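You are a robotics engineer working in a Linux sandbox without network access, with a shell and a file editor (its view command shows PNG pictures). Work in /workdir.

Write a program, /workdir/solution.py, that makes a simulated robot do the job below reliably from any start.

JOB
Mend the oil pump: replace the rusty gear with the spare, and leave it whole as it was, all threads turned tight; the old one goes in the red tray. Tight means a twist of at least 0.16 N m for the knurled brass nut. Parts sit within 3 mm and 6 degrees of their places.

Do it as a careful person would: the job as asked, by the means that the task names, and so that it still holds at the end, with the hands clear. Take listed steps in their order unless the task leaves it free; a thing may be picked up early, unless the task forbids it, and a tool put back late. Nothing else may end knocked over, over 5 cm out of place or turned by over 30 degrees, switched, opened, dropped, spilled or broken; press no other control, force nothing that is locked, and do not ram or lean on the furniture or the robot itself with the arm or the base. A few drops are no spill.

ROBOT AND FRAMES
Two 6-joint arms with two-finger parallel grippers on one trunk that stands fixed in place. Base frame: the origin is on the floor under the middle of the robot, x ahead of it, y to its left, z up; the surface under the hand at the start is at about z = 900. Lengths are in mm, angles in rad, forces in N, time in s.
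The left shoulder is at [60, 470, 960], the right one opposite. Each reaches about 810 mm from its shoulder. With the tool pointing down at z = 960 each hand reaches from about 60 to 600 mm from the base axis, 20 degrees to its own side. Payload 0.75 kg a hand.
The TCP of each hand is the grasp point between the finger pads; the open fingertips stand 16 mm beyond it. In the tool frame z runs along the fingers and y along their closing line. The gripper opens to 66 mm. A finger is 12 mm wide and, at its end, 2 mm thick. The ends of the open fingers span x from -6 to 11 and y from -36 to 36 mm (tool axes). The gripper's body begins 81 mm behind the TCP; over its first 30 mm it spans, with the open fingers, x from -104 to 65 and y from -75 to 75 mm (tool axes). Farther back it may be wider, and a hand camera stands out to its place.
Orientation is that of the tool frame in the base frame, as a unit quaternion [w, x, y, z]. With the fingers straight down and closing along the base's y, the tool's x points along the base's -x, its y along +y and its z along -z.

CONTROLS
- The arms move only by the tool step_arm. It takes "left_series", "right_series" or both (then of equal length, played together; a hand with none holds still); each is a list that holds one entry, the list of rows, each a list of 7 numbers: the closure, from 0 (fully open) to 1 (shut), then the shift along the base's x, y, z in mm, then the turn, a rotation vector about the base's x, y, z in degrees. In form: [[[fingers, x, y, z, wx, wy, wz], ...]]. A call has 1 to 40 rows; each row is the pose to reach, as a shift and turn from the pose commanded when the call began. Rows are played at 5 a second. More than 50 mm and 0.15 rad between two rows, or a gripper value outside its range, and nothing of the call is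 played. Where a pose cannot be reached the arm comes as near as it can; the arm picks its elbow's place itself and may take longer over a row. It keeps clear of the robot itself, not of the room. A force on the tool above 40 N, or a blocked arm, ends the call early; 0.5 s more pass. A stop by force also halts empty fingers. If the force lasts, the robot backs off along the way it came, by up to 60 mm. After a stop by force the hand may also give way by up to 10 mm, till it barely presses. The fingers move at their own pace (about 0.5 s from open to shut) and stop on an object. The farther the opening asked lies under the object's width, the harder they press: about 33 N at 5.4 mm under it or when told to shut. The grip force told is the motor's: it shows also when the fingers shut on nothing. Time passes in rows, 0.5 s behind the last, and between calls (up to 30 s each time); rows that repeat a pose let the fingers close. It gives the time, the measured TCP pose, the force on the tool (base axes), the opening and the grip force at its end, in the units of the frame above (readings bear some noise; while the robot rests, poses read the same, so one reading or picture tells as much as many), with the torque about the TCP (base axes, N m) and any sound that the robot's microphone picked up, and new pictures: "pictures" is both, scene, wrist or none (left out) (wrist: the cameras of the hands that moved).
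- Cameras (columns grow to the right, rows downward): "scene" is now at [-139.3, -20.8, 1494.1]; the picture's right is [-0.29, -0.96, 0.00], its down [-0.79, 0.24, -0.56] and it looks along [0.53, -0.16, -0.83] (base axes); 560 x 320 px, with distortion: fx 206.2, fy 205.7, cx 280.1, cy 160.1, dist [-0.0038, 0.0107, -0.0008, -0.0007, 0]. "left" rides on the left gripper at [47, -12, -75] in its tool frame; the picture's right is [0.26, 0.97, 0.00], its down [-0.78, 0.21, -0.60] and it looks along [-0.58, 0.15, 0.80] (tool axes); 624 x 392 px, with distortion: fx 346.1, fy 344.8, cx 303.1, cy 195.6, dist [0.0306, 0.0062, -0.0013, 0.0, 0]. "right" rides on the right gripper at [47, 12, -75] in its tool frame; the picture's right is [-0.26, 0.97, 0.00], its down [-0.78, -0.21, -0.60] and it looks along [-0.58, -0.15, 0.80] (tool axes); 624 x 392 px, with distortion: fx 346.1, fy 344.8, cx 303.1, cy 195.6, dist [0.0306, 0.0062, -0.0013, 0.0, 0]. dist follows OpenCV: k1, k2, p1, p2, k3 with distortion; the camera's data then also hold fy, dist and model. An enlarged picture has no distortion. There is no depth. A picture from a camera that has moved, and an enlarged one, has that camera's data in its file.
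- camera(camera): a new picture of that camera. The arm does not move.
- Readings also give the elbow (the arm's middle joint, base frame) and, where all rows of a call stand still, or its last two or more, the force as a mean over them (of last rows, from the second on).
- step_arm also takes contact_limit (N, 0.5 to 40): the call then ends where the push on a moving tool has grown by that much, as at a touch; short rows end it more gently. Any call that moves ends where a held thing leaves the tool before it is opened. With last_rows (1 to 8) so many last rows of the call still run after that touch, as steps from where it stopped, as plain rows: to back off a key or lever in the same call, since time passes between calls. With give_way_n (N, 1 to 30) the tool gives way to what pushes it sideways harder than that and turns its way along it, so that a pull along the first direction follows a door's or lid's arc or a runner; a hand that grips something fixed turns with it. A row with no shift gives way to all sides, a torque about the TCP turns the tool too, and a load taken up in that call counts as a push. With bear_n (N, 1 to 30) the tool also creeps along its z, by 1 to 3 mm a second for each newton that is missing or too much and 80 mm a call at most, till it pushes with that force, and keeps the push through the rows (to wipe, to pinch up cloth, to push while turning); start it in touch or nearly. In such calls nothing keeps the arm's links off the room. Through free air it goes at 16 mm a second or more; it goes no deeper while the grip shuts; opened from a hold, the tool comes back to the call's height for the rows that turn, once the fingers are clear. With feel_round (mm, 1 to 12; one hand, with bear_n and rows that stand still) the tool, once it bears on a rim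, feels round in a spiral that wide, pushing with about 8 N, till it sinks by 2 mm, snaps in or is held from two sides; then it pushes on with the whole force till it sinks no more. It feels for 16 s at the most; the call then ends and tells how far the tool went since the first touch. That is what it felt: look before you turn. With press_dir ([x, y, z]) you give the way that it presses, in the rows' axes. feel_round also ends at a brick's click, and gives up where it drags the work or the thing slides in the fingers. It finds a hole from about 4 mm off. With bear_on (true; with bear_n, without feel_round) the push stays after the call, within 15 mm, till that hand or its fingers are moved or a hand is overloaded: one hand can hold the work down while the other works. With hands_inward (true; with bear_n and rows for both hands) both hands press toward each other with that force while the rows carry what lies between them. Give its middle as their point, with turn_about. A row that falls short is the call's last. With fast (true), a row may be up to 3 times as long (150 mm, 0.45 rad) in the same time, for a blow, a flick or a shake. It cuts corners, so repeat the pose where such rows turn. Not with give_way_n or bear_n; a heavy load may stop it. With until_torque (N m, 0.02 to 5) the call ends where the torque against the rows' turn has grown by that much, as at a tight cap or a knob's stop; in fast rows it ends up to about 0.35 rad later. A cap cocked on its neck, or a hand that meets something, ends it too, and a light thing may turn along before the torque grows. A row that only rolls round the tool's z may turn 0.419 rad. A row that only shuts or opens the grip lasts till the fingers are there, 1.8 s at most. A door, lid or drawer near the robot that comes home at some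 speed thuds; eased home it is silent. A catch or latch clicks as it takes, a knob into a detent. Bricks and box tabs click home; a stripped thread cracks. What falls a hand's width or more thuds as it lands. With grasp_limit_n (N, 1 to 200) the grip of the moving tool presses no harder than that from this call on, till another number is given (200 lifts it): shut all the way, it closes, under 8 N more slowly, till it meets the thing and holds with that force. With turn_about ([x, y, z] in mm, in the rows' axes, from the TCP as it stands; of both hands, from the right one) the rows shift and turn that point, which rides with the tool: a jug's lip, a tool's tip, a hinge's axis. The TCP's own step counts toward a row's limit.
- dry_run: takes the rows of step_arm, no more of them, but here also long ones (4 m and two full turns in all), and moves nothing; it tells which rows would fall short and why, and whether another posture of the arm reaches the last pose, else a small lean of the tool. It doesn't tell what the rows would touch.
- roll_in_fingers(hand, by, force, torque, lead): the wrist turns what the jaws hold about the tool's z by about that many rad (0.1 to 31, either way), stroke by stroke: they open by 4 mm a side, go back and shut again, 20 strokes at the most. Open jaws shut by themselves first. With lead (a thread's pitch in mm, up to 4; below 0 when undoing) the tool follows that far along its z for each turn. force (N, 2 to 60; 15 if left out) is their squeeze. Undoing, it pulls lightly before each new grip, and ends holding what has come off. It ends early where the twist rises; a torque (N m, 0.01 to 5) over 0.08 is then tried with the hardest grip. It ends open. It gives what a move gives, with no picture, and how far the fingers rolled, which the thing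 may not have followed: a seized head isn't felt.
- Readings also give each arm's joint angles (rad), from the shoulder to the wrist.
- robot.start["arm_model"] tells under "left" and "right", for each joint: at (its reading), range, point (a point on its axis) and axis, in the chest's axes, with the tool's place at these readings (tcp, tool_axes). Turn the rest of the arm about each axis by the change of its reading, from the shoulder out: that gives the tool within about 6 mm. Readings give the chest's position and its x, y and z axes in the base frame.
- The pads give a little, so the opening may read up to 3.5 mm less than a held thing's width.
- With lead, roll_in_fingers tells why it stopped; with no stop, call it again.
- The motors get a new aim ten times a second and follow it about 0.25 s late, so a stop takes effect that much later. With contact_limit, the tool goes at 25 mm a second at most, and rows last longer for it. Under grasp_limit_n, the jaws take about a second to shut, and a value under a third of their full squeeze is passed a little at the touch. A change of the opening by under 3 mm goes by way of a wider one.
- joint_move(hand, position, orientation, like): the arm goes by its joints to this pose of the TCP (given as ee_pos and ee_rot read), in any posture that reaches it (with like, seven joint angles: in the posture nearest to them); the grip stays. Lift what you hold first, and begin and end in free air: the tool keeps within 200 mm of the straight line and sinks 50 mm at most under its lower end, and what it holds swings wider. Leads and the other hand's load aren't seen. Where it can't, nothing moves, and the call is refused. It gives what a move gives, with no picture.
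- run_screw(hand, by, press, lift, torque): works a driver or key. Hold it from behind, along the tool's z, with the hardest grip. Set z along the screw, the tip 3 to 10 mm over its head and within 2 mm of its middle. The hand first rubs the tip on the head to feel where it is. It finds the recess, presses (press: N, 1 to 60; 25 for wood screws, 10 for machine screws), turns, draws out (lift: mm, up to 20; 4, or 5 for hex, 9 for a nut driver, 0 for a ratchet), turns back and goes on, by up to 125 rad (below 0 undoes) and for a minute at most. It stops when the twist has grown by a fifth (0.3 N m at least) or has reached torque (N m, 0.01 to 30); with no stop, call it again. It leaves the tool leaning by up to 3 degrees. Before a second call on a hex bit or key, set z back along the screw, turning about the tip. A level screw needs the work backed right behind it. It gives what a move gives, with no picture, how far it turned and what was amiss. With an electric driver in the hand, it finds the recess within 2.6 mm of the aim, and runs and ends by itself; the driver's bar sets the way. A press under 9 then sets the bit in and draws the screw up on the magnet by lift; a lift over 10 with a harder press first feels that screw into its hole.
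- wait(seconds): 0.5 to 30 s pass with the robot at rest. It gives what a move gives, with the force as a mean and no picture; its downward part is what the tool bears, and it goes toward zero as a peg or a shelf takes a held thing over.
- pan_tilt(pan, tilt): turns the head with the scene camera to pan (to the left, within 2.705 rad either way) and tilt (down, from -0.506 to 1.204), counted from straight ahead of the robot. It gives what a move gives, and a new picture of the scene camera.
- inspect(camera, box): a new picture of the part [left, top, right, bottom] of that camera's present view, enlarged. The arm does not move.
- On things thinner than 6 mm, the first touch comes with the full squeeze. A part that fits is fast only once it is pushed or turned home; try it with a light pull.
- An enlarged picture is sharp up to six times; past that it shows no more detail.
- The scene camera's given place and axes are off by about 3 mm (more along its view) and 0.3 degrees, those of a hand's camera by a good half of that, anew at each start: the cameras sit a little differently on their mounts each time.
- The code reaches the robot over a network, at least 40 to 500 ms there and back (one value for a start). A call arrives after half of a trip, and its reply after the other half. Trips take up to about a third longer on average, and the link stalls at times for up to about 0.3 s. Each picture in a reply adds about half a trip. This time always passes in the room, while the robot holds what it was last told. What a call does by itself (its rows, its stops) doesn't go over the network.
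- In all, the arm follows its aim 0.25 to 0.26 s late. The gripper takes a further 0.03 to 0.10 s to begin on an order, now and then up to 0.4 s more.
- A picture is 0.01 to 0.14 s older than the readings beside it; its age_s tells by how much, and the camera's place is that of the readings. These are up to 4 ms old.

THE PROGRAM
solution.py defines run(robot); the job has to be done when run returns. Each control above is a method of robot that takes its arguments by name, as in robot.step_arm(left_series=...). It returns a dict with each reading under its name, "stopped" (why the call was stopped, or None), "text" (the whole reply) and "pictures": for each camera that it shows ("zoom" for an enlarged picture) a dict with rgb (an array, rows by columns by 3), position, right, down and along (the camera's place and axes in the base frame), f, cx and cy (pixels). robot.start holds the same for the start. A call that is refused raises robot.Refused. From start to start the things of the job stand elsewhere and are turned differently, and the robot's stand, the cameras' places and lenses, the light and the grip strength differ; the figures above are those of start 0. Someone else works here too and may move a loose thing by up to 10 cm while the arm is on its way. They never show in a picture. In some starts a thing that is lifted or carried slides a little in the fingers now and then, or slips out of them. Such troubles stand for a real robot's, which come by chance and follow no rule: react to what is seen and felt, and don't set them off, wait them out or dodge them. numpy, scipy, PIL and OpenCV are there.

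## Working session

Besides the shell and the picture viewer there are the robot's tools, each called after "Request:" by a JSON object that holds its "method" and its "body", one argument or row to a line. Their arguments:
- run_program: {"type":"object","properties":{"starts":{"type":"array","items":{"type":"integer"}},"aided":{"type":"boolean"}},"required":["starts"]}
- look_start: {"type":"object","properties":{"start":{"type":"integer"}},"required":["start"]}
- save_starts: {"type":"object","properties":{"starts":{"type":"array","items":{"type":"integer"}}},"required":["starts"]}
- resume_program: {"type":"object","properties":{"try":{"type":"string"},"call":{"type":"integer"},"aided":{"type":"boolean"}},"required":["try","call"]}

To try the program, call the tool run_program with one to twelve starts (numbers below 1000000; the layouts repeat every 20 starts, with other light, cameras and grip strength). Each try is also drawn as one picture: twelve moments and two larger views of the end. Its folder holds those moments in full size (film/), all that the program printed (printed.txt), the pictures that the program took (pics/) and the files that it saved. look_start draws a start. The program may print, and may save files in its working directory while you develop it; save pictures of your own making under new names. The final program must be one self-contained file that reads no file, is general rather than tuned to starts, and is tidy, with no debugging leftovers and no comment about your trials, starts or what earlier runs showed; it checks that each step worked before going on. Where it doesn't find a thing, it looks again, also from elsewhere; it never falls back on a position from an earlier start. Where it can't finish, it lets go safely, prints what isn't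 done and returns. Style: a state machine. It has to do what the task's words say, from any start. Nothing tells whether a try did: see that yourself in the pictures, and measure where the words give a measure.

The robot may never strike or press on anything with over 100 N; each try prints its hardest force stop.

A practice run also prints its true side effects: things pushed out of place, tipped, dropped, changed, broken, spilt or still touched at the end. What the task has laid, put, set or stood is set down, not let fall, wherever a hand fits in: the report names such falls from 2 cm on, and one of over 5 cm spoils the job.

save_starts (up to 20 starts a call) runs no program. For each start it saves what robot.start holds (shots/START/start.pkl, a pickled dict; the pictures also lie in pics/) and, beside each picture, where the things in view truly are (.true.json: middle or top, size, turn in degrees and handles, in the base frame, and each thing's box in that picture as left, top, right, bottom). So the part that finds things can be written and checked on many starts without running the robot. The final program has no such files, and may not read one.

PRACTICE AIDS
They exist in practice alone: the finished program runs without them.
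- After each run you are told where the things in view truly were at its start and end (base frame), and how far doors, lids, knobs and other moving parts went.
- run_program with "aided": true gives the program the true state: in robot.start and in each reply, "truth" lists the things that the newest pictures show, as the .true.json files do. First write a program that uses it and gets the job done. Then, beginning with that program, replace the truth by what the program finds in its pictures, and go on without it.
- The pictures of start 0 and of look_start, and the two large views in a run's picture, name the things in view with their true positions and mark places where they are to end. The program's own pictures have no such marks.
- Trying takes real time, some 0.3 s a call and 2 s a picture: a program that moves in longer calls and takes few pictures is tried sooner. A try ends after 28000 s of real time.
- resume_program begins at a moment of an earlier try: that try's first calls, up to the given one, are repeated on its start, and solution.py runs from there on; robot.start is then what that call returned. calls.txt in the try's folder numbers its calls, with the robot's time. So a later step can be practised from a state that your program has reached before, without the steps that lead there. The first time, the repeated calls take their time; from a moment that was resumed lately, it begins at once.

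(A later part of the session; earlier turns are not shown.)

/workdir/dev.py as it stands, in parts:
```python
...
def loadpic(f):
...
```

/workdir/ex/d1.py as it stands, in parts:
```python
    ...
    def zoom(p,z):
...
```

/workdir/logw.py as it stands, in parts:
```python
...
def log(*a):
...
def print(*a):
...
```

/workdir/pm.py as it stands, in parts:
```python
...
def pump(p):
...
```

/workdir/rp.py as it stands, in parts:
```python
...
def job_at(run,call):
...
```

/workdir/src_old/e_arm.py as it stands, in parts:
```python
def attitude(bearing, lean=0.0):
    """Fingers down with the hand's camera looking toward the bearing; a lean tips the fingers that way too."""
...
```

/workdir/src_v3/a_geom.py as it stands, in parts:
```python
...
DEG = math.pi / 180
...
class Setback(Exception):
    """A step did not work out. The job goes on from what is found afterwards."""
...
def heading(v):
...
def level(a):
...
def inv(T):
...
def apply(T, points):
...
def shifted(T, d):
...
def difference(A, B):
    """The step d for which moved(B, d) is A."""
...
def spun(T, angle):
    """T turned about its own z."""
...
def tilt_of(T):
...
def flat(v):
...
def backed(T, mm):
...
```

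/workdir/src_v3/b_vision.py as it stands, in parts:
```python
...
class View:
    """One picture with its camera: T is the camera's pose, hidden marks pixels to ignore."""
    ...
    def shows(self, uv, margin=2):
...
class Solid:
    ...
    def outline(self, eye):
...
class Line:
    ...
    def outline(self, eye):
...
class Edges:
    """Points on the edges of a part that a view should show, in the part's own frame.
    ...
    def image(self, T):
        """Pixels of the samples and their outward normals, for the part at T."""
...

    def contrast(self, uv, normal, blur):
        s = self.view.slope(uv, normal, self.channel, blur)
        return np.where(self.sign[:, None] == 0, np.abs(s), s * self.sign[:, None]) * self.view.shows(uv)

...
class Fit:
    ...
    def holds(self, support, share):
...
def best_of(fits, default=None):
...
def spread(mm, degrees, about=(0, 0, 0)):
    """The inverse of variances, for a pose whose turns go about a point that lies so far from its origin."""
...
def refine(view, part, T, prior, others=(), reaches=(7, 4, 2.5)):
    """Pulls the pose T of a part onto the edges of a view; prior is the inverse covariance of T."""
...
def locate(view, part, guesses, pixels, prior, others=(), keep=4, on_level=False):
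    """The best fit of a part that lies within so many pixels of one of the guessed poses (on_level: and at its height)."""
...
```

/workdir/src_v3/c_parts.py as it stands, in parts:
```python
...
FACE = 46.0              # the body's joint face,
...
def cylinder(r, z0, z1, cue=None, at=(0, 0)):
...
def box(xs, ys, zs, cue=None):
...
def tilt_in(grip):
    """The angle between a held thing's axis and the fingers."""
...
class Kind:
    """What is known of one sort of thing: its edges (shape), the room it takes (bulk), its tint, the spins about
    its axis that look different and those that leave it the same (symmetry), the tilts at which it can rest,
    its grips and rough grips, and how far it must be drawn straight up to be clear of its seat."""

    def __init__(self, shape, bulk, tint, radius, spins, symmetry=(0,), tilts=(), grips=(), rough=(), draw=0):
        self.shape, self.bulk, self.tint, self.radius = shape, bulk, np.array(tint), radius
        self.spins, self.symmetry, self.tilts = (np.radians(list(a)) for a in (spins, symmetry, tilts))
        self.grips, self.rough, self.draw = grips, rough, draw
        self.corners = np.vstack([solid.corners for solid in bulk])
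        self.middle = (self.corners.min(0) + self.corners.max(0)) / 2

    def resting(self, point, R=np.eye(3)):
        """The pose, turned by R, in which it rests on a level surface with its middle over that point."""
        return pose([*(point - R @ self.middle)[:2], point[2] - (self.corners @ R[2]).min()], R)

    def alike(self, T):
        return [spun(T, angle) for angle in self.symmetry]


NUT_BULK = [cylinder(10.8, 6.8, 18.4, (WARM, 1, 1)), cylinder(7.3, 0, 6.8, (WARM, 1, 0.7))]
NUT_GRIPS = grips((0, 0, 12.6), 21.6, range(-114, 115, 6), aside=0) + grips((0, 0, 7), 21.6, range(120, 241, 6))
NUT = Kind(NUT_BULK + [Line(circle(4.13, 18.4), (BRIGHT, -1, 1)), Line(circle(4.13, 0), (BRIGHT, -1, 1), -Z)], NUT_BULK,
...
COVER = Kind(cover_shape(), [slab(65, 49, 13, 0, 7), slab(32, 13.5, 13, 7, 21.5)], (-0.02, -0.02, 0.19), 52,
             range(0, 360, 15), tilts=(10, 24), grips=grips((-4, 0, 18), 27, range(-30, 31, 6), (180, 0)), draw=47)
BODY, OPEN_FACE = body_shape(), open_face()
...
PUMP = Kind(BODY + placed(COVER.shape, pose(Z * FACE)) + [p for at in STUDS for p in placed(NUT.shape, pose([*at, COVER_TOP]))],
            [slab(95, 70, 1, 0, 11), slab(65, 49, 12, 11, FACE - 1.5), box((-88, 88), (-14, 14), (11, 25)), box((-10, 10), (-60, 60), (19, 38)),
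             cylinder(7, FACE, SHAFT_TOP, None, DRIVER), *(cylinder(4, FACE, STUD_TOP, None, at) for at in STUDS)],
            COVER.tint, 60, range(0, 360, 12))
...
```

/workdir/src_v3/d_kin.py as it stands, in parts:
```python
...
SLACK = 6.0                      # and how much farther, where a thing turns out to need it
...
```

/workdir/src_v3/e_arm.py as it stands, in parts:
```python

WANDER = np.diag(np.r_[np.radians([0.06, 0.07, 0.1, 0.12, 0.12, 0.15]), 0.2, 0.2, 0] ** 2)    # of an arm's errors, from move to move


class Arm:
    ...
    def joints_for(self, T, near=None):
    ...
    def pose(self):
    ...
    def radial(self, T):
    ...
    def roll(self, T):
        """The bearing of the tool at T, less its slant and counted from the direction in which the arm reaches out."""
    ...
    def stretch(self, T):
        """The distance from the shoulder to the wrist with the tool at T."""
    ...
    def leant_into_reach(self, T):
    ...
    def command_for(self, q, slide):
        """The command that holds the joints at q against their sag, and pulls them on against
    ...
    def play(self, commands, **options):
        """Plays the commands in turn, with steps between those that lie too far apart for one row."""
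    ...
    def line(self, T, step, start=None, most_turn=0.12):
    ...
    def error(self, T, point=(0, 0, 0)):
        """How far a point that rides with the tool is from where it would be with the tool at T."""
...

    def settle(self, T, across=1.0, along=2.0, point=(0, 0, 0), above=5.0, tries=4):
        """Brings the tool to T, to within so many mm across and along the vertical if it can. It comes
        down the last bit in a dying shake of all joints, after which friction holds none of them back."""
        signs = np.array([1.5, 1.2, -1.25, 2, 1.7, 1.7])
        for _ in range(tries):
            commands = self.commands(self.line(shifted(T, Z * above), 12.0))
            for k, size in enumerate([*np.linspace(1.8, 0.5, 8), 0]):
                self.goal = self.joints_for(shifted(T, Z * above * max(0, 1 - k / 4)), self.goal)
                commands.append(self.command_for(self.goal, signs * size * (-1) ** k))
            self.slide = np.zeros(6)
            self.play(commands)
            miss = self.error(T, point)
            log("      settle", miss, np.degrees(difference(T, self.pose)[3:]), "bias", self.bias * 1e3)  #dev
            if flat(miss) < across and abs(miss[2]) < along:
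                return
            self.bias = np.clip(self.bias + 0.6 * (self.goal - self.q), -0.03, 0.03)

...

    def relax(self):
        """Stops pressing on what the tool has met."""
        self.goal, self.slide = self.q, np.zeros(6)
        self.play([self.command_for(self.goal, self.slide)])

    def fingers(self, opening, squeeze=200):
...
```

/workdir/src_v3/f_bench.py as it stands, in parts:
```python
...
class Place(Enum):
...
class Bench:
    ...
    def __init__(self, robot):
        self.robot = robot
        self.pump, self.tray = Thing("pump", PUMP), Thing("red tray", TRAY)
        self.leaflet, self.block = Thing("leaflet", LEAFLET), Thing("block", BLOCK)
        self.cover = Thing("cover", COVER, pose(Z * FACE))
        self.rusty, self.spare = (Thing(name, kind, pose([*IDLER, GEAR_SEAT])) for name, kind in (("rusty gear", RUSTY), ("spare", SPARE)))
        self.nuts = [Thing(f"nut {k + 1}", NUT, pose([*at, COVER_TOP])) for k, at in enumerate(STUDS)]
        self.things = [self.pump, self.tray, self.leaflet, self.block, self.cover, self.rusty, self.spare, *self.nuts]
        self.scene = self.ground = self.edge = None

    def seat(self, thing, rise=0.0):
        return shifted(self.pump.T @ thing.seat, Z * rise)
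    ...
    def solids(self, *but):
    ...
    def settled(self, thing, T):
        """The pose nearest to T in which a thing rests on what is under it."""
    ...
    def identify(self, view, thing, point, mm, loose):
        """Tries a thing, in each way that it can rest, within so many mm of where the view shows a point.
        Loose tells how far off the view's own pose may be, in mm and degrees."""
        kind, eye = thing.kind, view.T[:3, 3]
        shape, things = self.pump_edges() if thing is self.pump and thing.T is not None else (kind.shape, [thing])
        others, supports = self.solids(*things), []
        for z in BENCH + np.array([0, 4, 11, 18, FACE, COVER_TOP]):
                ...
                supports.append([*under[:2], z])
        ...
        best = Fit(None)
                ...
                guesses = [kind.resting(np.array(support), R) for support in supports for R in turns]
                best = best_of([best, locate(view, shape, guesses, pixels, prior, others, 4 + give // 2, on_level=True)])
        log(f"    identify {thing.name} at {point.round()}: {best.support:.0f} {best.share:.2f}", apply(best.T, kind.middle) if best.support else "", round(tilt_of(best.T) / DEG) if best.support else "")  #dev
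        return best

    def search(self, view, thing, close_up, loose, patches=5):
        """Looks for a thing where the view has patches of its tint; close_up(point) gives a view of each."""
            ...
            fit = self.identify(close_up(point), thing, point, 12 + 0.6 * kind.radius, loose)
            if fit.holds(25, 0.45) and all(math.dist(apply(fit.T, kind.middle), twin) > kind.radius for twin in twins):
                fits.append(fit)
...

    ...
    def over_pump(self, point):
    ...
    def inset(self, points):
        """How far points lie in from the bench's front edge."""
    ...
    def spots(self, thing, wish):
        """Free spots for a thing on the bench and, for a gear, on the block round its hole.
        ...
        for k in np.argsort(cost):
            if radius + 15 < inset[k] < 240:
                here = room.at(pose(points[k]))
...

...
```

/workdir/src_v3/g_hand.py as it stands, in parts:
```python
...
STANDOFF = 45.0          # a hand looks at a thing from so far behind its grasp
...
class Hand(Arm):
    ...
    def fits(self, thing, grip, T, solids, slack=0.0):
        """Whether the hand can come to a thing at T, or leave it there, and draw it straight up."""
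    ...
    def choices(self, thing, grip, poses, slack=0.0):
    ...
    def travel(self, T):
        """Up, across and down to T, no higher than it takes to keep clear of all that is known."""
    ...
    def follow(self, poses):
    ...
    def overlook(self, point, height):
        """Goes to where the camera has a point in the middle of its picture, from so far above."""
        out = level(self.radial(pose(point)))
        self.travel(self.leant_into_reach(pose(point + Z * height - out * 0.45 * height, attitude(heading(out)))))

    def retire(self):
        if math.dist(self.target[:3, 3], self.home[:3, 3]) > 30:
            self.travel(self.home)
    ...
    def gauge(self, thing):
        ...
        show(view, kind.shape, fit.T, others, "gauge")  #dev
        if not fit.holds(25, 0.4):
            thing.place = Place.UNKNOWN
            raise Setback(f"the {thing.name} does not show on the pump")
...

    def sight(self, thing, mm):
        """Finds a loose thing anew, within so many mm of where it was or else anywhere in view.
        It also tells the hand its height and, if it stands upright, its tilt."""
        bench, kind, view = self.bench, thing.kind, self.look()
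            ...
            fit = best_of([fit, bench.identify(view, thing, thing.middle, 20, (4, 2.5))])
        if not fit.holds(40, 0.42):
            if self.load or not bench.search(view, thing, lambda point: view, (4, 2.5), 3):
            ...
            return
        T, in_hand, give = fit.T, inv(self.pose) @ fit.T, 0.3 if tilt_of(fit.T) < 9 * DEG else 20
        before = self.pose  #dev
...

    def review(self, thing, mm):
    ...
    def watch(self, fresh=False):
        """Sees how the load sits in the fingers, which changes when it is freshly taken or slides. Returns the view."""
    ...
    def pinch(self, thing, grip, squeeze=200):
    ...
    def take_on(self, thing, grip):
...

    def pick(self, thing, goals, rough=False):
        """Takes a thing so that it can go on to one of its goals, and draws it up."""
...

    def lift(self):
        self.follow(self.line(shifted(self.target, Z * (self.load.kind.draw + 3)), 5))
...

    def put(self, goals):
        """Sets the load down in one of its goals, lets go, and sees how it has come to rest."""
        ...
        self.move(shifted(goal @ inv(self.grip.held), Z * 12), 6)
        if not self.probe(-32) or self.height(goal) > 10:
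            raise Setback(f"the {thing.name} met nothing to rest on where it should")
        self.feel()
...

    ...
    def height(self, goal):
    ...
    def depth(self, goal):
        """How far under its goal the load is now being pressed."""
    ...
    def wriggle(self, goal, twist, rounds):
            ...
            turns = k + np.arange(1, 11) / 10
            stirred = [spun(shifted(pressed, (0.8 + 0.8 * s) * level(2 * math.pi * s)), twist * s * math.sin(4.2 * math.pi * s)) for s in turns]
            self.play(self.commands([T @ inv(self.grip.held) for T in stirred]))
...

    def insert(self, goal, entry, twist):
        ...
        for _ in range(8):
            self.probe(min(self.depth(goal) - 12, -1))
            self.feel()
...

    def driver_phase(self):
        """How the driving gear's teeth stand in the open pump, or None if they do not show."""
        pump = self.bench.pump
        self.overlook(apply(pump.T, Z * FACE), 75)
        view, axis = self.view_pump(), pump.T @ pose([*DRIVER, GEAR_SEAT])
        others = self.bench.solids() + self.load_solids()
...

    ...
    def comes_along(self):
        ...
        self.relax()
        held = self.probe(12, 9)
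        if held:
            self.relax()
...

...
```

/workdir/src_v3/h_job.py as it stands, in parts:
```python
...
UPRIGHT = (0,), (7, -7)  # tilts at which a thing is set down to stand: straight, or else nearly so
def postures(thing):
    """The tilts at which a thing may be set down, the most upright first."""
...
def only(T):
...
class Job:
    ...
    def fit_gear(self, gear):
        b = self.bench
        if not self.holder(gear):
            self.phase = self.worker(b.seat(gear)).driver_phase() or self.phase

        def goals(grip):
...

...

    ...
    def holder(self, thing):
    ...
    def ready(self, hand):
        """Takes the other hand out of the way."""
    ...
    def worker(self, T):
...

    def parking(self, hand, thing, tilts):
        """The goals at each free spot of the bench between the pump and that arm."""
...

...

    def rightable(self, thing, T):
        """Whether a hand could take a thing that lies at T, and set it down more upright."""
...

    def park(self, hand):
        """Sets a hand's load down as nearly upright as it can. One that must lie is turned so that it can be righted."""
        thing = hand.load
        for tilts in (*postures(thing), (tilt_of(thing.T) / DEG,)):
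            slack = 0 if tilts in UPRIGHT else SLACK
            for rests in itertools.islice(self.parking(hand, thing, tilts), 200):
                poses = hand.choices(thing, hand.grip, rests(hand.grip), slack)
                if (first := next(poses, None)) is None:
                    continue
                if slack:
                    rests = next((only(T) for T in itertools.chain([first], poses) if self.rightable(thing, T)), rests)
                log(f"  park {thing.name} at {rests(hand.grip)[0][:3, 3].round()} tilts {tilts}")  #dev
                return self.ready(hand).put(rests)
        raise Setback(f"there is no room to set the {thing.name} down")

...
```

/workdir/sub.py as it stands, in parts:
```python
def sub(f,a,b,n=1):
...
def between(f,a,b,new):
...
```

```bash
cd /workdir && python - <<'E'
from sub import *
# arm
between('e_arm.py','    def settle(self','    def relax(self','''    def settle(self, T, across=1.0, along=2.0, point=(0, 0, 0)):
        """Brings the tool to T, to within so many mm across and along the vertical if it can. It comes down the last bit
        in a dying shake of all joints, after which friction holds none of them back, and then creeps to its height."""
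        for _ in range(4):
            commands = self.commands(self.line(shifted(T, Z * 5), 12.0))
            for k, size in enumerate([*np.linspace(1.8, 0.5, 8), 0]):
                self.goal = self.joints_for(shifted(T, Z * max(0, 5 - 1.25 * k)), self.goal)
                commands.append(self.command_for(self.goal, SHAKE * size * (-1) ** k))
            self.slide = np.zeros(6)
            self.play(commands)
            miss = self.error(T, point)
            log("      settle", miss, np.degrees(difference(T, self.pose)[3:]), "bias", self.bias * 1e3)  #dev
            if flat(miss) < across and abs(miss[2]) < along + 1.5 * (self.stretch(T) > 540):
                break
            self.bias = np.clip(self.bias + 0.6 * (self.goal - self.q), -0.02, 0.02)
        for _ in range(5):
            if abs(miss[2]) < along:
                break
            self.play(self.commands([shifted(self.target, Z * np.clip(miss[2] / 2, -3, 3))]))
            miss = self.error(T, point)
            log("      creep", miss)  #dev

    def probe(self, mm, firmly=7.0):
        """Goes up or down by so many mm in small steps. Tells whether something resists before that: a stiff
        posture shows this in the force, a soft one in staying behind for longer than friction alone can hold it."""
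        stalls = 0
        for T in self.line(shifted(self.target, Z * mm), 2.5):
            before = self.pose[2, 3]
            self.play(self.commands([T]))
            gone, lag, push = np.sign(mm) * np.array([self.pose[2, 3] - before, self.error(T)[2], -self.force[2]])
            log(f"      probe {self.pose[2, 3]:.1f} gone {gone:.1f} lag {lag:.1f} push {push:.1f}", self.error(T)[:2])  #dev
            stalls = stalls + 1 if gone < 1.2 else 0
            if push > 1.6 * firmly or (stalls > 2 and lag + push / 3 > firmly):
                return True
        return False

''')
sub('e_arm.py','''from move to move
''','''from move to move
SHAKE = np.array([1.5, 1.2, -1.25, 2, 1.7, 1.7])      # of each joint, in units of its friction
''')
sub('g_hand.py','''        held = self.probe(12, 9)
''','''        start = self.pose[2, 3]
        held = self.probe(14, 9) or self.pose[2, 3] < start + 5
''')
# parts
sub('c_parts.py','''box((-88, 88), (-14, 14), (11, 25)), box((-10, 10), (-60, 60), (19, 38)),
''','''box((-88, 88), (-14, 14), (11, 19)), box((-10, 10), (-60, 60), (19, 38)),
             *(cylinder(6.3, 19, 25, None, (x, 0)) for x in (-77, 77)),
''')
sub('c_parts.py','''    its grips and rough grips, and how far it must be drawn straight up to be clear of its seat."""

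    def __init__(self, shape, bulk, tint, radius, spins, symmetry=(0,), tilts=(), grips=(), rough=(), draw=0):
        self.shape, self.bulk, self.tint, self.radius = shape, bulk, np.array(tint), radius
''','''    its grips and rough grips, how far it must be drawn straight up to be clear of its seat, and the marks among
    its edges that tell it from things of the same outline."""

    def __init__(self, shape, bulk, tint, radius, spins, symmetry=(0,), tilts=(), grips=(), rough=(), draw=0, marks=slice(0)):
        self.shape, self.marks, self.bulk, self.tint, self.radius = shape, shape[marks], bulk, np.array(tint), radius
''')
sub('c_parts.py','''        return [spun(T, angle) for angle in self.symmetry]
''','''        return [spun(T, angle) for angle in self.symmetry]

    def is_marked(self, view, T, others):
        return not self.marks or refine(view, self.marks, T, spread(0.3, 0.3), others, (2,)).holds(6, 0.3)
''')
sub('c_parts.py',"(180, 0)), draw=47)","(180, 0)), draw=47, marks=slice(2, 6))")
# bench
sub('f_bench.py','''                best = best_of([best, locate(view, shape, guesses, pixels, prior, others, 4 + give // 2, on_level=True)])
''','''                fit = locate(view, shape, guesses, pixels, prior, others, 4 + give // 2, on_level=True)
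                best = best_of([best, fit]) if kind.is_marked(view, fit.T, others) else best
''')
sub('f_bench.py',"            if fit.holds(25, 0.45) and all(","            if (fit.holds(20, 0.45) or fit.holds(70, 0.38)) and all(")
sub('f_bench.py',"        self.scene = self.ground = self.edge = None\n","        self.scene = self.ground = self.edge = None\n        self.blocked = []       # spots at which something unseen was met\n")
sub('f_bench.py',"            if radius + 15 < inset[k] < 240:","            if radius + 15 < inset[k] < 240 and all(flat(points[k] - spot) > radius + 40 for spot in self.blocked):")
# hand
sub('g_hand.py','''        out = level(self.radial(pose(point)))
        self.travel(self.leant_into_reach(pose(point + Z * height - out * 0.45 * height, attitude(heading(out)))))
''','''        out = level(self.radial(pose(point)))
        self.travel(self.leant_into_reach(pose(point + Z * height - out * 0.45 * height, attitude(heading(out)))))
        if not self.load and self.opening < 60:
            self.fingers(66)
''')
sub('g_hand.py','''        if not fit.holds(25, 0.4):
            thing.place = Place.UNKNOWN''','''        if not (fit.holds(25, 0.4) and kind.is_marked(view, fit.T, others)):
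            thing.place = Place.UNKNOWN''')
between('g_hand.py','        if not fit.holds(40, 0.42):','        T, in_hand, give','''        if not (fit.holds(25, 0.55) or fit.holds(40, 0.42) or fit.holds(60, 0.35)):
            if Edges(view, kind.shape, thing.T, others).exposure(thing.T) < 35:
                return
            if self.load or not bench.search(view, thing, lambda point: view, (4, 2.5), 3):
                thing.place = Place.UNKNOWN
                raise Setback(f"the {thing.name} is not where it was")
            return
''')
sub('g_hand.py','''        """Finds a loose thing anew, within so many mm of where it was or else anywhere in view.
''','''        """Finds a loose thing anew, within so many mm of where it was or else anywhere in view, unless that place is hidden.
''')
sub('b_vision.py','''    def contrast(self''','''    def exposure(self, T):
        return self.weight @ self.view.shows(self.image(T)[0])

    def contrast(self''')
between('g_hand.py','    def pick(self','    def lift(self','''    def keeps(self, thing, plan):
        """The pose in which a thing is now seen, if the plan still serves to take it there."""
        T = min(thing.kind.alike(thing.T), key=lambda T: np.linalg.norm(difference(T, plan.source)[3:]))
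        off = difference(T, plan.source)
        return T if np.linalg.norm(off[:3]) < 15 and np.linalg.norm(off[3:]) < 20 * DEG else None

    def pick(self, thing, goals, rough=False):
        """Takes a thing so that it can go on to one of its goals, and draws it up."""
        if thing.place is not Place.PUMP and (tilt_of(thing.T) > 9 * DEG or self.bench.over_pump(thing.middle)):
            self.overlook(thing.middle, 90)
            self.sight(thing, 20)
        for _ in range(5):
            plan = self.plan(thing, thing.T, goals, 0, rough) or self.plan(thing, thing.T, goals, SLACK, rough)
            if not plan:
                raise Setback(f"the {self.side} hand finds no grasp on the {thing.name}")
            grip = plan.grip
            self.fingers(grip.opening)
            self.travel(backed(plan.source @ inv(grip.held), STANDOFF))
            self.review(thing, 20)
            source = self.keeps(thing, plan)
            if source is not None and self.fits(thing, grip, source, self.bench.solids(thing), 1.5 * SLACK):
                break
        else:
            raise Setback(f"the {thing.name} does not stay in one place")
        log(f"  {self.side} picks {thing.name} lean {grip.lean}{' ROUGH' * rough} roll {self.roll(self.target):.2f} effort {plan.effort:.0f}")  #dev
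        thing.T, stand = source, backed(source @ inv(grip.held), STANDOFF)
        self.follow(self.line(stand, 10) + self.line(backed(stand, 18 - STANDOFF), 10, stand))
        self.review(thing, 6)
        source = self.keeps(thing, plan._replace(source=source))
        if source is None:
            raise Setback(f"the {thing.name} has moved")
        self.settle(source @ inv(grip.held), 1.2, 1.5)
        self.pinch(thing, grip)
        self.take_on(thing, grip._replace(held=inv(self.pose) @ source))
        self.watch(fresh=True)
        self.lift()

''')
sub('g_hand.py','''        if not self.probe(-32) or self.height(goal) > 10:
''','''        if not self.probe(-36) or self.height(goal) > 10:
            self.bench.blocked.append(apply(goal, thing.kind.middle))
''')
sub('g_hand.py',"twist * s * math.sin(4.2 * math.pi * s))","twist * min(s, 2) * math.sin(4.2 * math.pi * s))")
sub('g_hand.py',"self.overlook(apply(pump.T, Z * FACE), 75)\n        view, axis","self.overlook(apply(pump.T, Z * FACE), 110 if self.load else 75)\n        view, axis")
sub('g_hand.py',"self.probe(min(self.depth(goal) - 12, -1))","self.probe(min(self.depth(goal) - 14, -1))")
# job
sub('h_job.py','''        if not self.holder(gear):
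            self.phase = self.worker(b.seat(gear)).driver_phase() or self.phase
''','''        self.phase = self.worker(b.seat(gear)).driver_phase() or self.phase
''')
between('h_job.py','    def parking(self','    def rightable(self','''    def parking(self, hand, thing, tilts, gap=0):
        """The goals at each free spot between the pump and that arm, well in from the bench's edge."""
        b = self.bench

        def wish(points):
            out = np.linalg.norm(points - hand.chain.shoulder, axis=1)
            return np.linalg.norm(points - b.pump.T[:3, 3], axis=1) + 2 * np.abs(out - out.clip(280, 440)) - b.inset(points).clip(0, 110)

        return (b.rests(thing, [spot + Z * gap], tilts) for spot in b.spots(thing, wish))

''')
between('h_job.py','        thing = hand.load\n        for tilts in (*postures','        raise Setback(f"there is no room','''        thing = hand.load
        for tilts, gap in (*((tilts, 0) for tilts in postures(thing)), ((tilt_in(hand.grip) / DEG,), 10)):
            slack = 0 if tilts in UPRIGHT else SLACK
            for rests in itertools.islice(self.parking(hand, thing, tilts, gap), 200):
                poses = hand.choices(thing, hand.grip, rests(hand.grip), slack)
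                if (first := next(poses, None)) is None:
                    continue
                if slack and not gap:
                    rests = next((only(T) for T in itertools.chain([first], poses) if self.rightable(thing, T)), rests)
                log(f"  park {thing.name} at {rests(hand.grip)[0][:3, 3].round()} tilts {tilts}")  #dev
                return self.ready(hand).put(rests)
''')
E
cat > t13.py <<'E'
from rp import *
import time
o=''
for f in sorted(glob.glob('runs/016_*/log.txt')):
    run=f.split('/')[1]; job=job_at(run,30); b=job.bench; b.blocked=[]
    z=sorted(glob.glob(f'runs/{run}/pics/*zoom.png'))[0]; v=View(loadpic(z)); T=b.seat(b.cover)
    f0=refine(v,COVER.shape,T,spread(2,1),b.solids(b.cover)); f1=refine(v,COVER.marks,f0.T,spread(.3,.3),b.solids(b.cover),(2,)); o+=f'{f0.support:.0f} {f0.share:.2f} / {f1.support:.0f} {f1.share:.2f}; '
print(o)
job=job_at('016_start7',208); b=job.bench; n=b.nuts[1]; h=job.hands[0]
n.T=b.settled(n,n.T); print(apply(inv(b.pump.T),n.middle),tilt_of(n.T)/DEG)
for d in ([0,0,0],[1,1,0],[-1,1,0],[1,-1,0],[-1,-1,0]):
    T=shifted(n.T,d); t0=time.time(); p=h.plan(n,T,lambda g:n.kind.alike(T),SLACK,True); print(d,p and round(p.effort),round(time.time()-t0,1))
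E
python t13.py
```

```text
135 0.86 / 38 0.75; 126 0.61 / 6 0.10; 76 0.42 / 6 0.11; 155 0.89 / 43 0.77; 140 0.83 / 40 0.76; 126 0.84 / 32 0.70; 108 0.66 / 7 0.16; 135 0.84 / 39 0.75; 150 0.85 / 42 0.76; 128 0.86 / 37 0.77; 
[ 80.2  -32.14  22.01] 91.44480974058699
[0, 0, 0] 20 0.3
[1, 1, 0] 26 0.4
[-1, 1, 0] 20 0.2
[1, -1, 0] 20 0.2
[-1, -1, 0] 20 0.2
```

```bash
cd /workdir && ls && wc -l src/* && cat t13.py && cat build.py
```

```text
an1.py
an10.py
an2.py
an3.py
an4.py
an5.py
an6.py
an7.py
an8.py
an9.py
ba.py
build.py
crop.py
dev.py
ex
f1.py
f2.py
f3.py
f4.py
f5.py
g1.py
g2.py
g3.py
kin.py
leaf.pkl
lg.sh
logw.py
low.py
mc.py
mc2.py
mock.py
mont.py
msum.py
pics
pm.py
res.py
rp.py
runs
shots
solution.py
src
src_old
src_v1
src_v2
src_v3
st1.py
st2.py
st3.py
st4.py
st5.py
st6.py
start0
sub.py
t1.py
t10.py
t11.py
t12.py
t13.py
t2.py
t3.py
t4.py
t5.py
t6.py
t7.py
t8.py
t9.py
tab.py
truth.pkl
v
   132 src/a_geom.py
   341 src/b_vision.py
   189 src/c_parts.py
    51 src/d_kin.py
   223 src/e_arm.py
   200 src/f_bench.py
   531 src/g_hand.py
   384 src/h_job.py
  2051 total
from rp import *
import time
o=''
for f in sorted(glob.glob('runs/016_*/log.txt')):
    run=f.split('/')[1]; job=job_at(run,30); b=job.bench; b.blocked=[]
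    z=sorted(glob.glob(f'runs/{run}/pics/*zoom.png'))[0]; v=View(loadpic(z)); T=b.seat(b.cover)
    f0=refine(v,COVER.shape,T,spread(2,1),b.solids(b.cover)); f1=refine(v,COVER.marks,f0.T,spread(.3,.3),b.solids(b.cover),(2,)); o+=f'{f0.support:.0f} {f0.share:.2f} / {f1.support:.0f} {f1.share:.2f}; '
print(o)
job=job_at('016_start7',208); b=job.bench; n=b.nuts[1]; h=job.hands[0]
n.T=b.settled(n,n.T); print(apply(inv(b.pump.T),n.middle),tilt_of(n.T)/DEG)
for d in ([0,0,0],[1,1,0],[-1,1,0],[1,-1,0],[-1,-1,0]):
    T=shifted(n.T,d); t0=time.time(); p=h.plan(n,T,lambda g:n.kind.alike(T),SLACK,True); print(d,p and round(p.effort),round(time.time()-t0,1))
import sys,glob
# build.py [experiment file]: without one, the final program
parts=[open(f).read() for f in sorted(glob.glob('/workdir/src/[a-z]_*.py'))]
src=''.join(parts)
if len(sys.argv)==1: src=''.join(l for l in src.splitlines(True) if '#dev' not in l)
if len(sys.argv)>1:
    src+='\n'+open('/workdir/logw.py').read()+'\nnp.set_printoptions(precision=2,suppress=True,linewidth=200)\n'+open(sys.argv[1]).read()+'''
def run(robot):
    robot=Logged(robot)
    try: main(robot)
    finally: robot.save()
'''
open('/workdir/solution.py','w').write(src); compile(src,'s','exec')
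```

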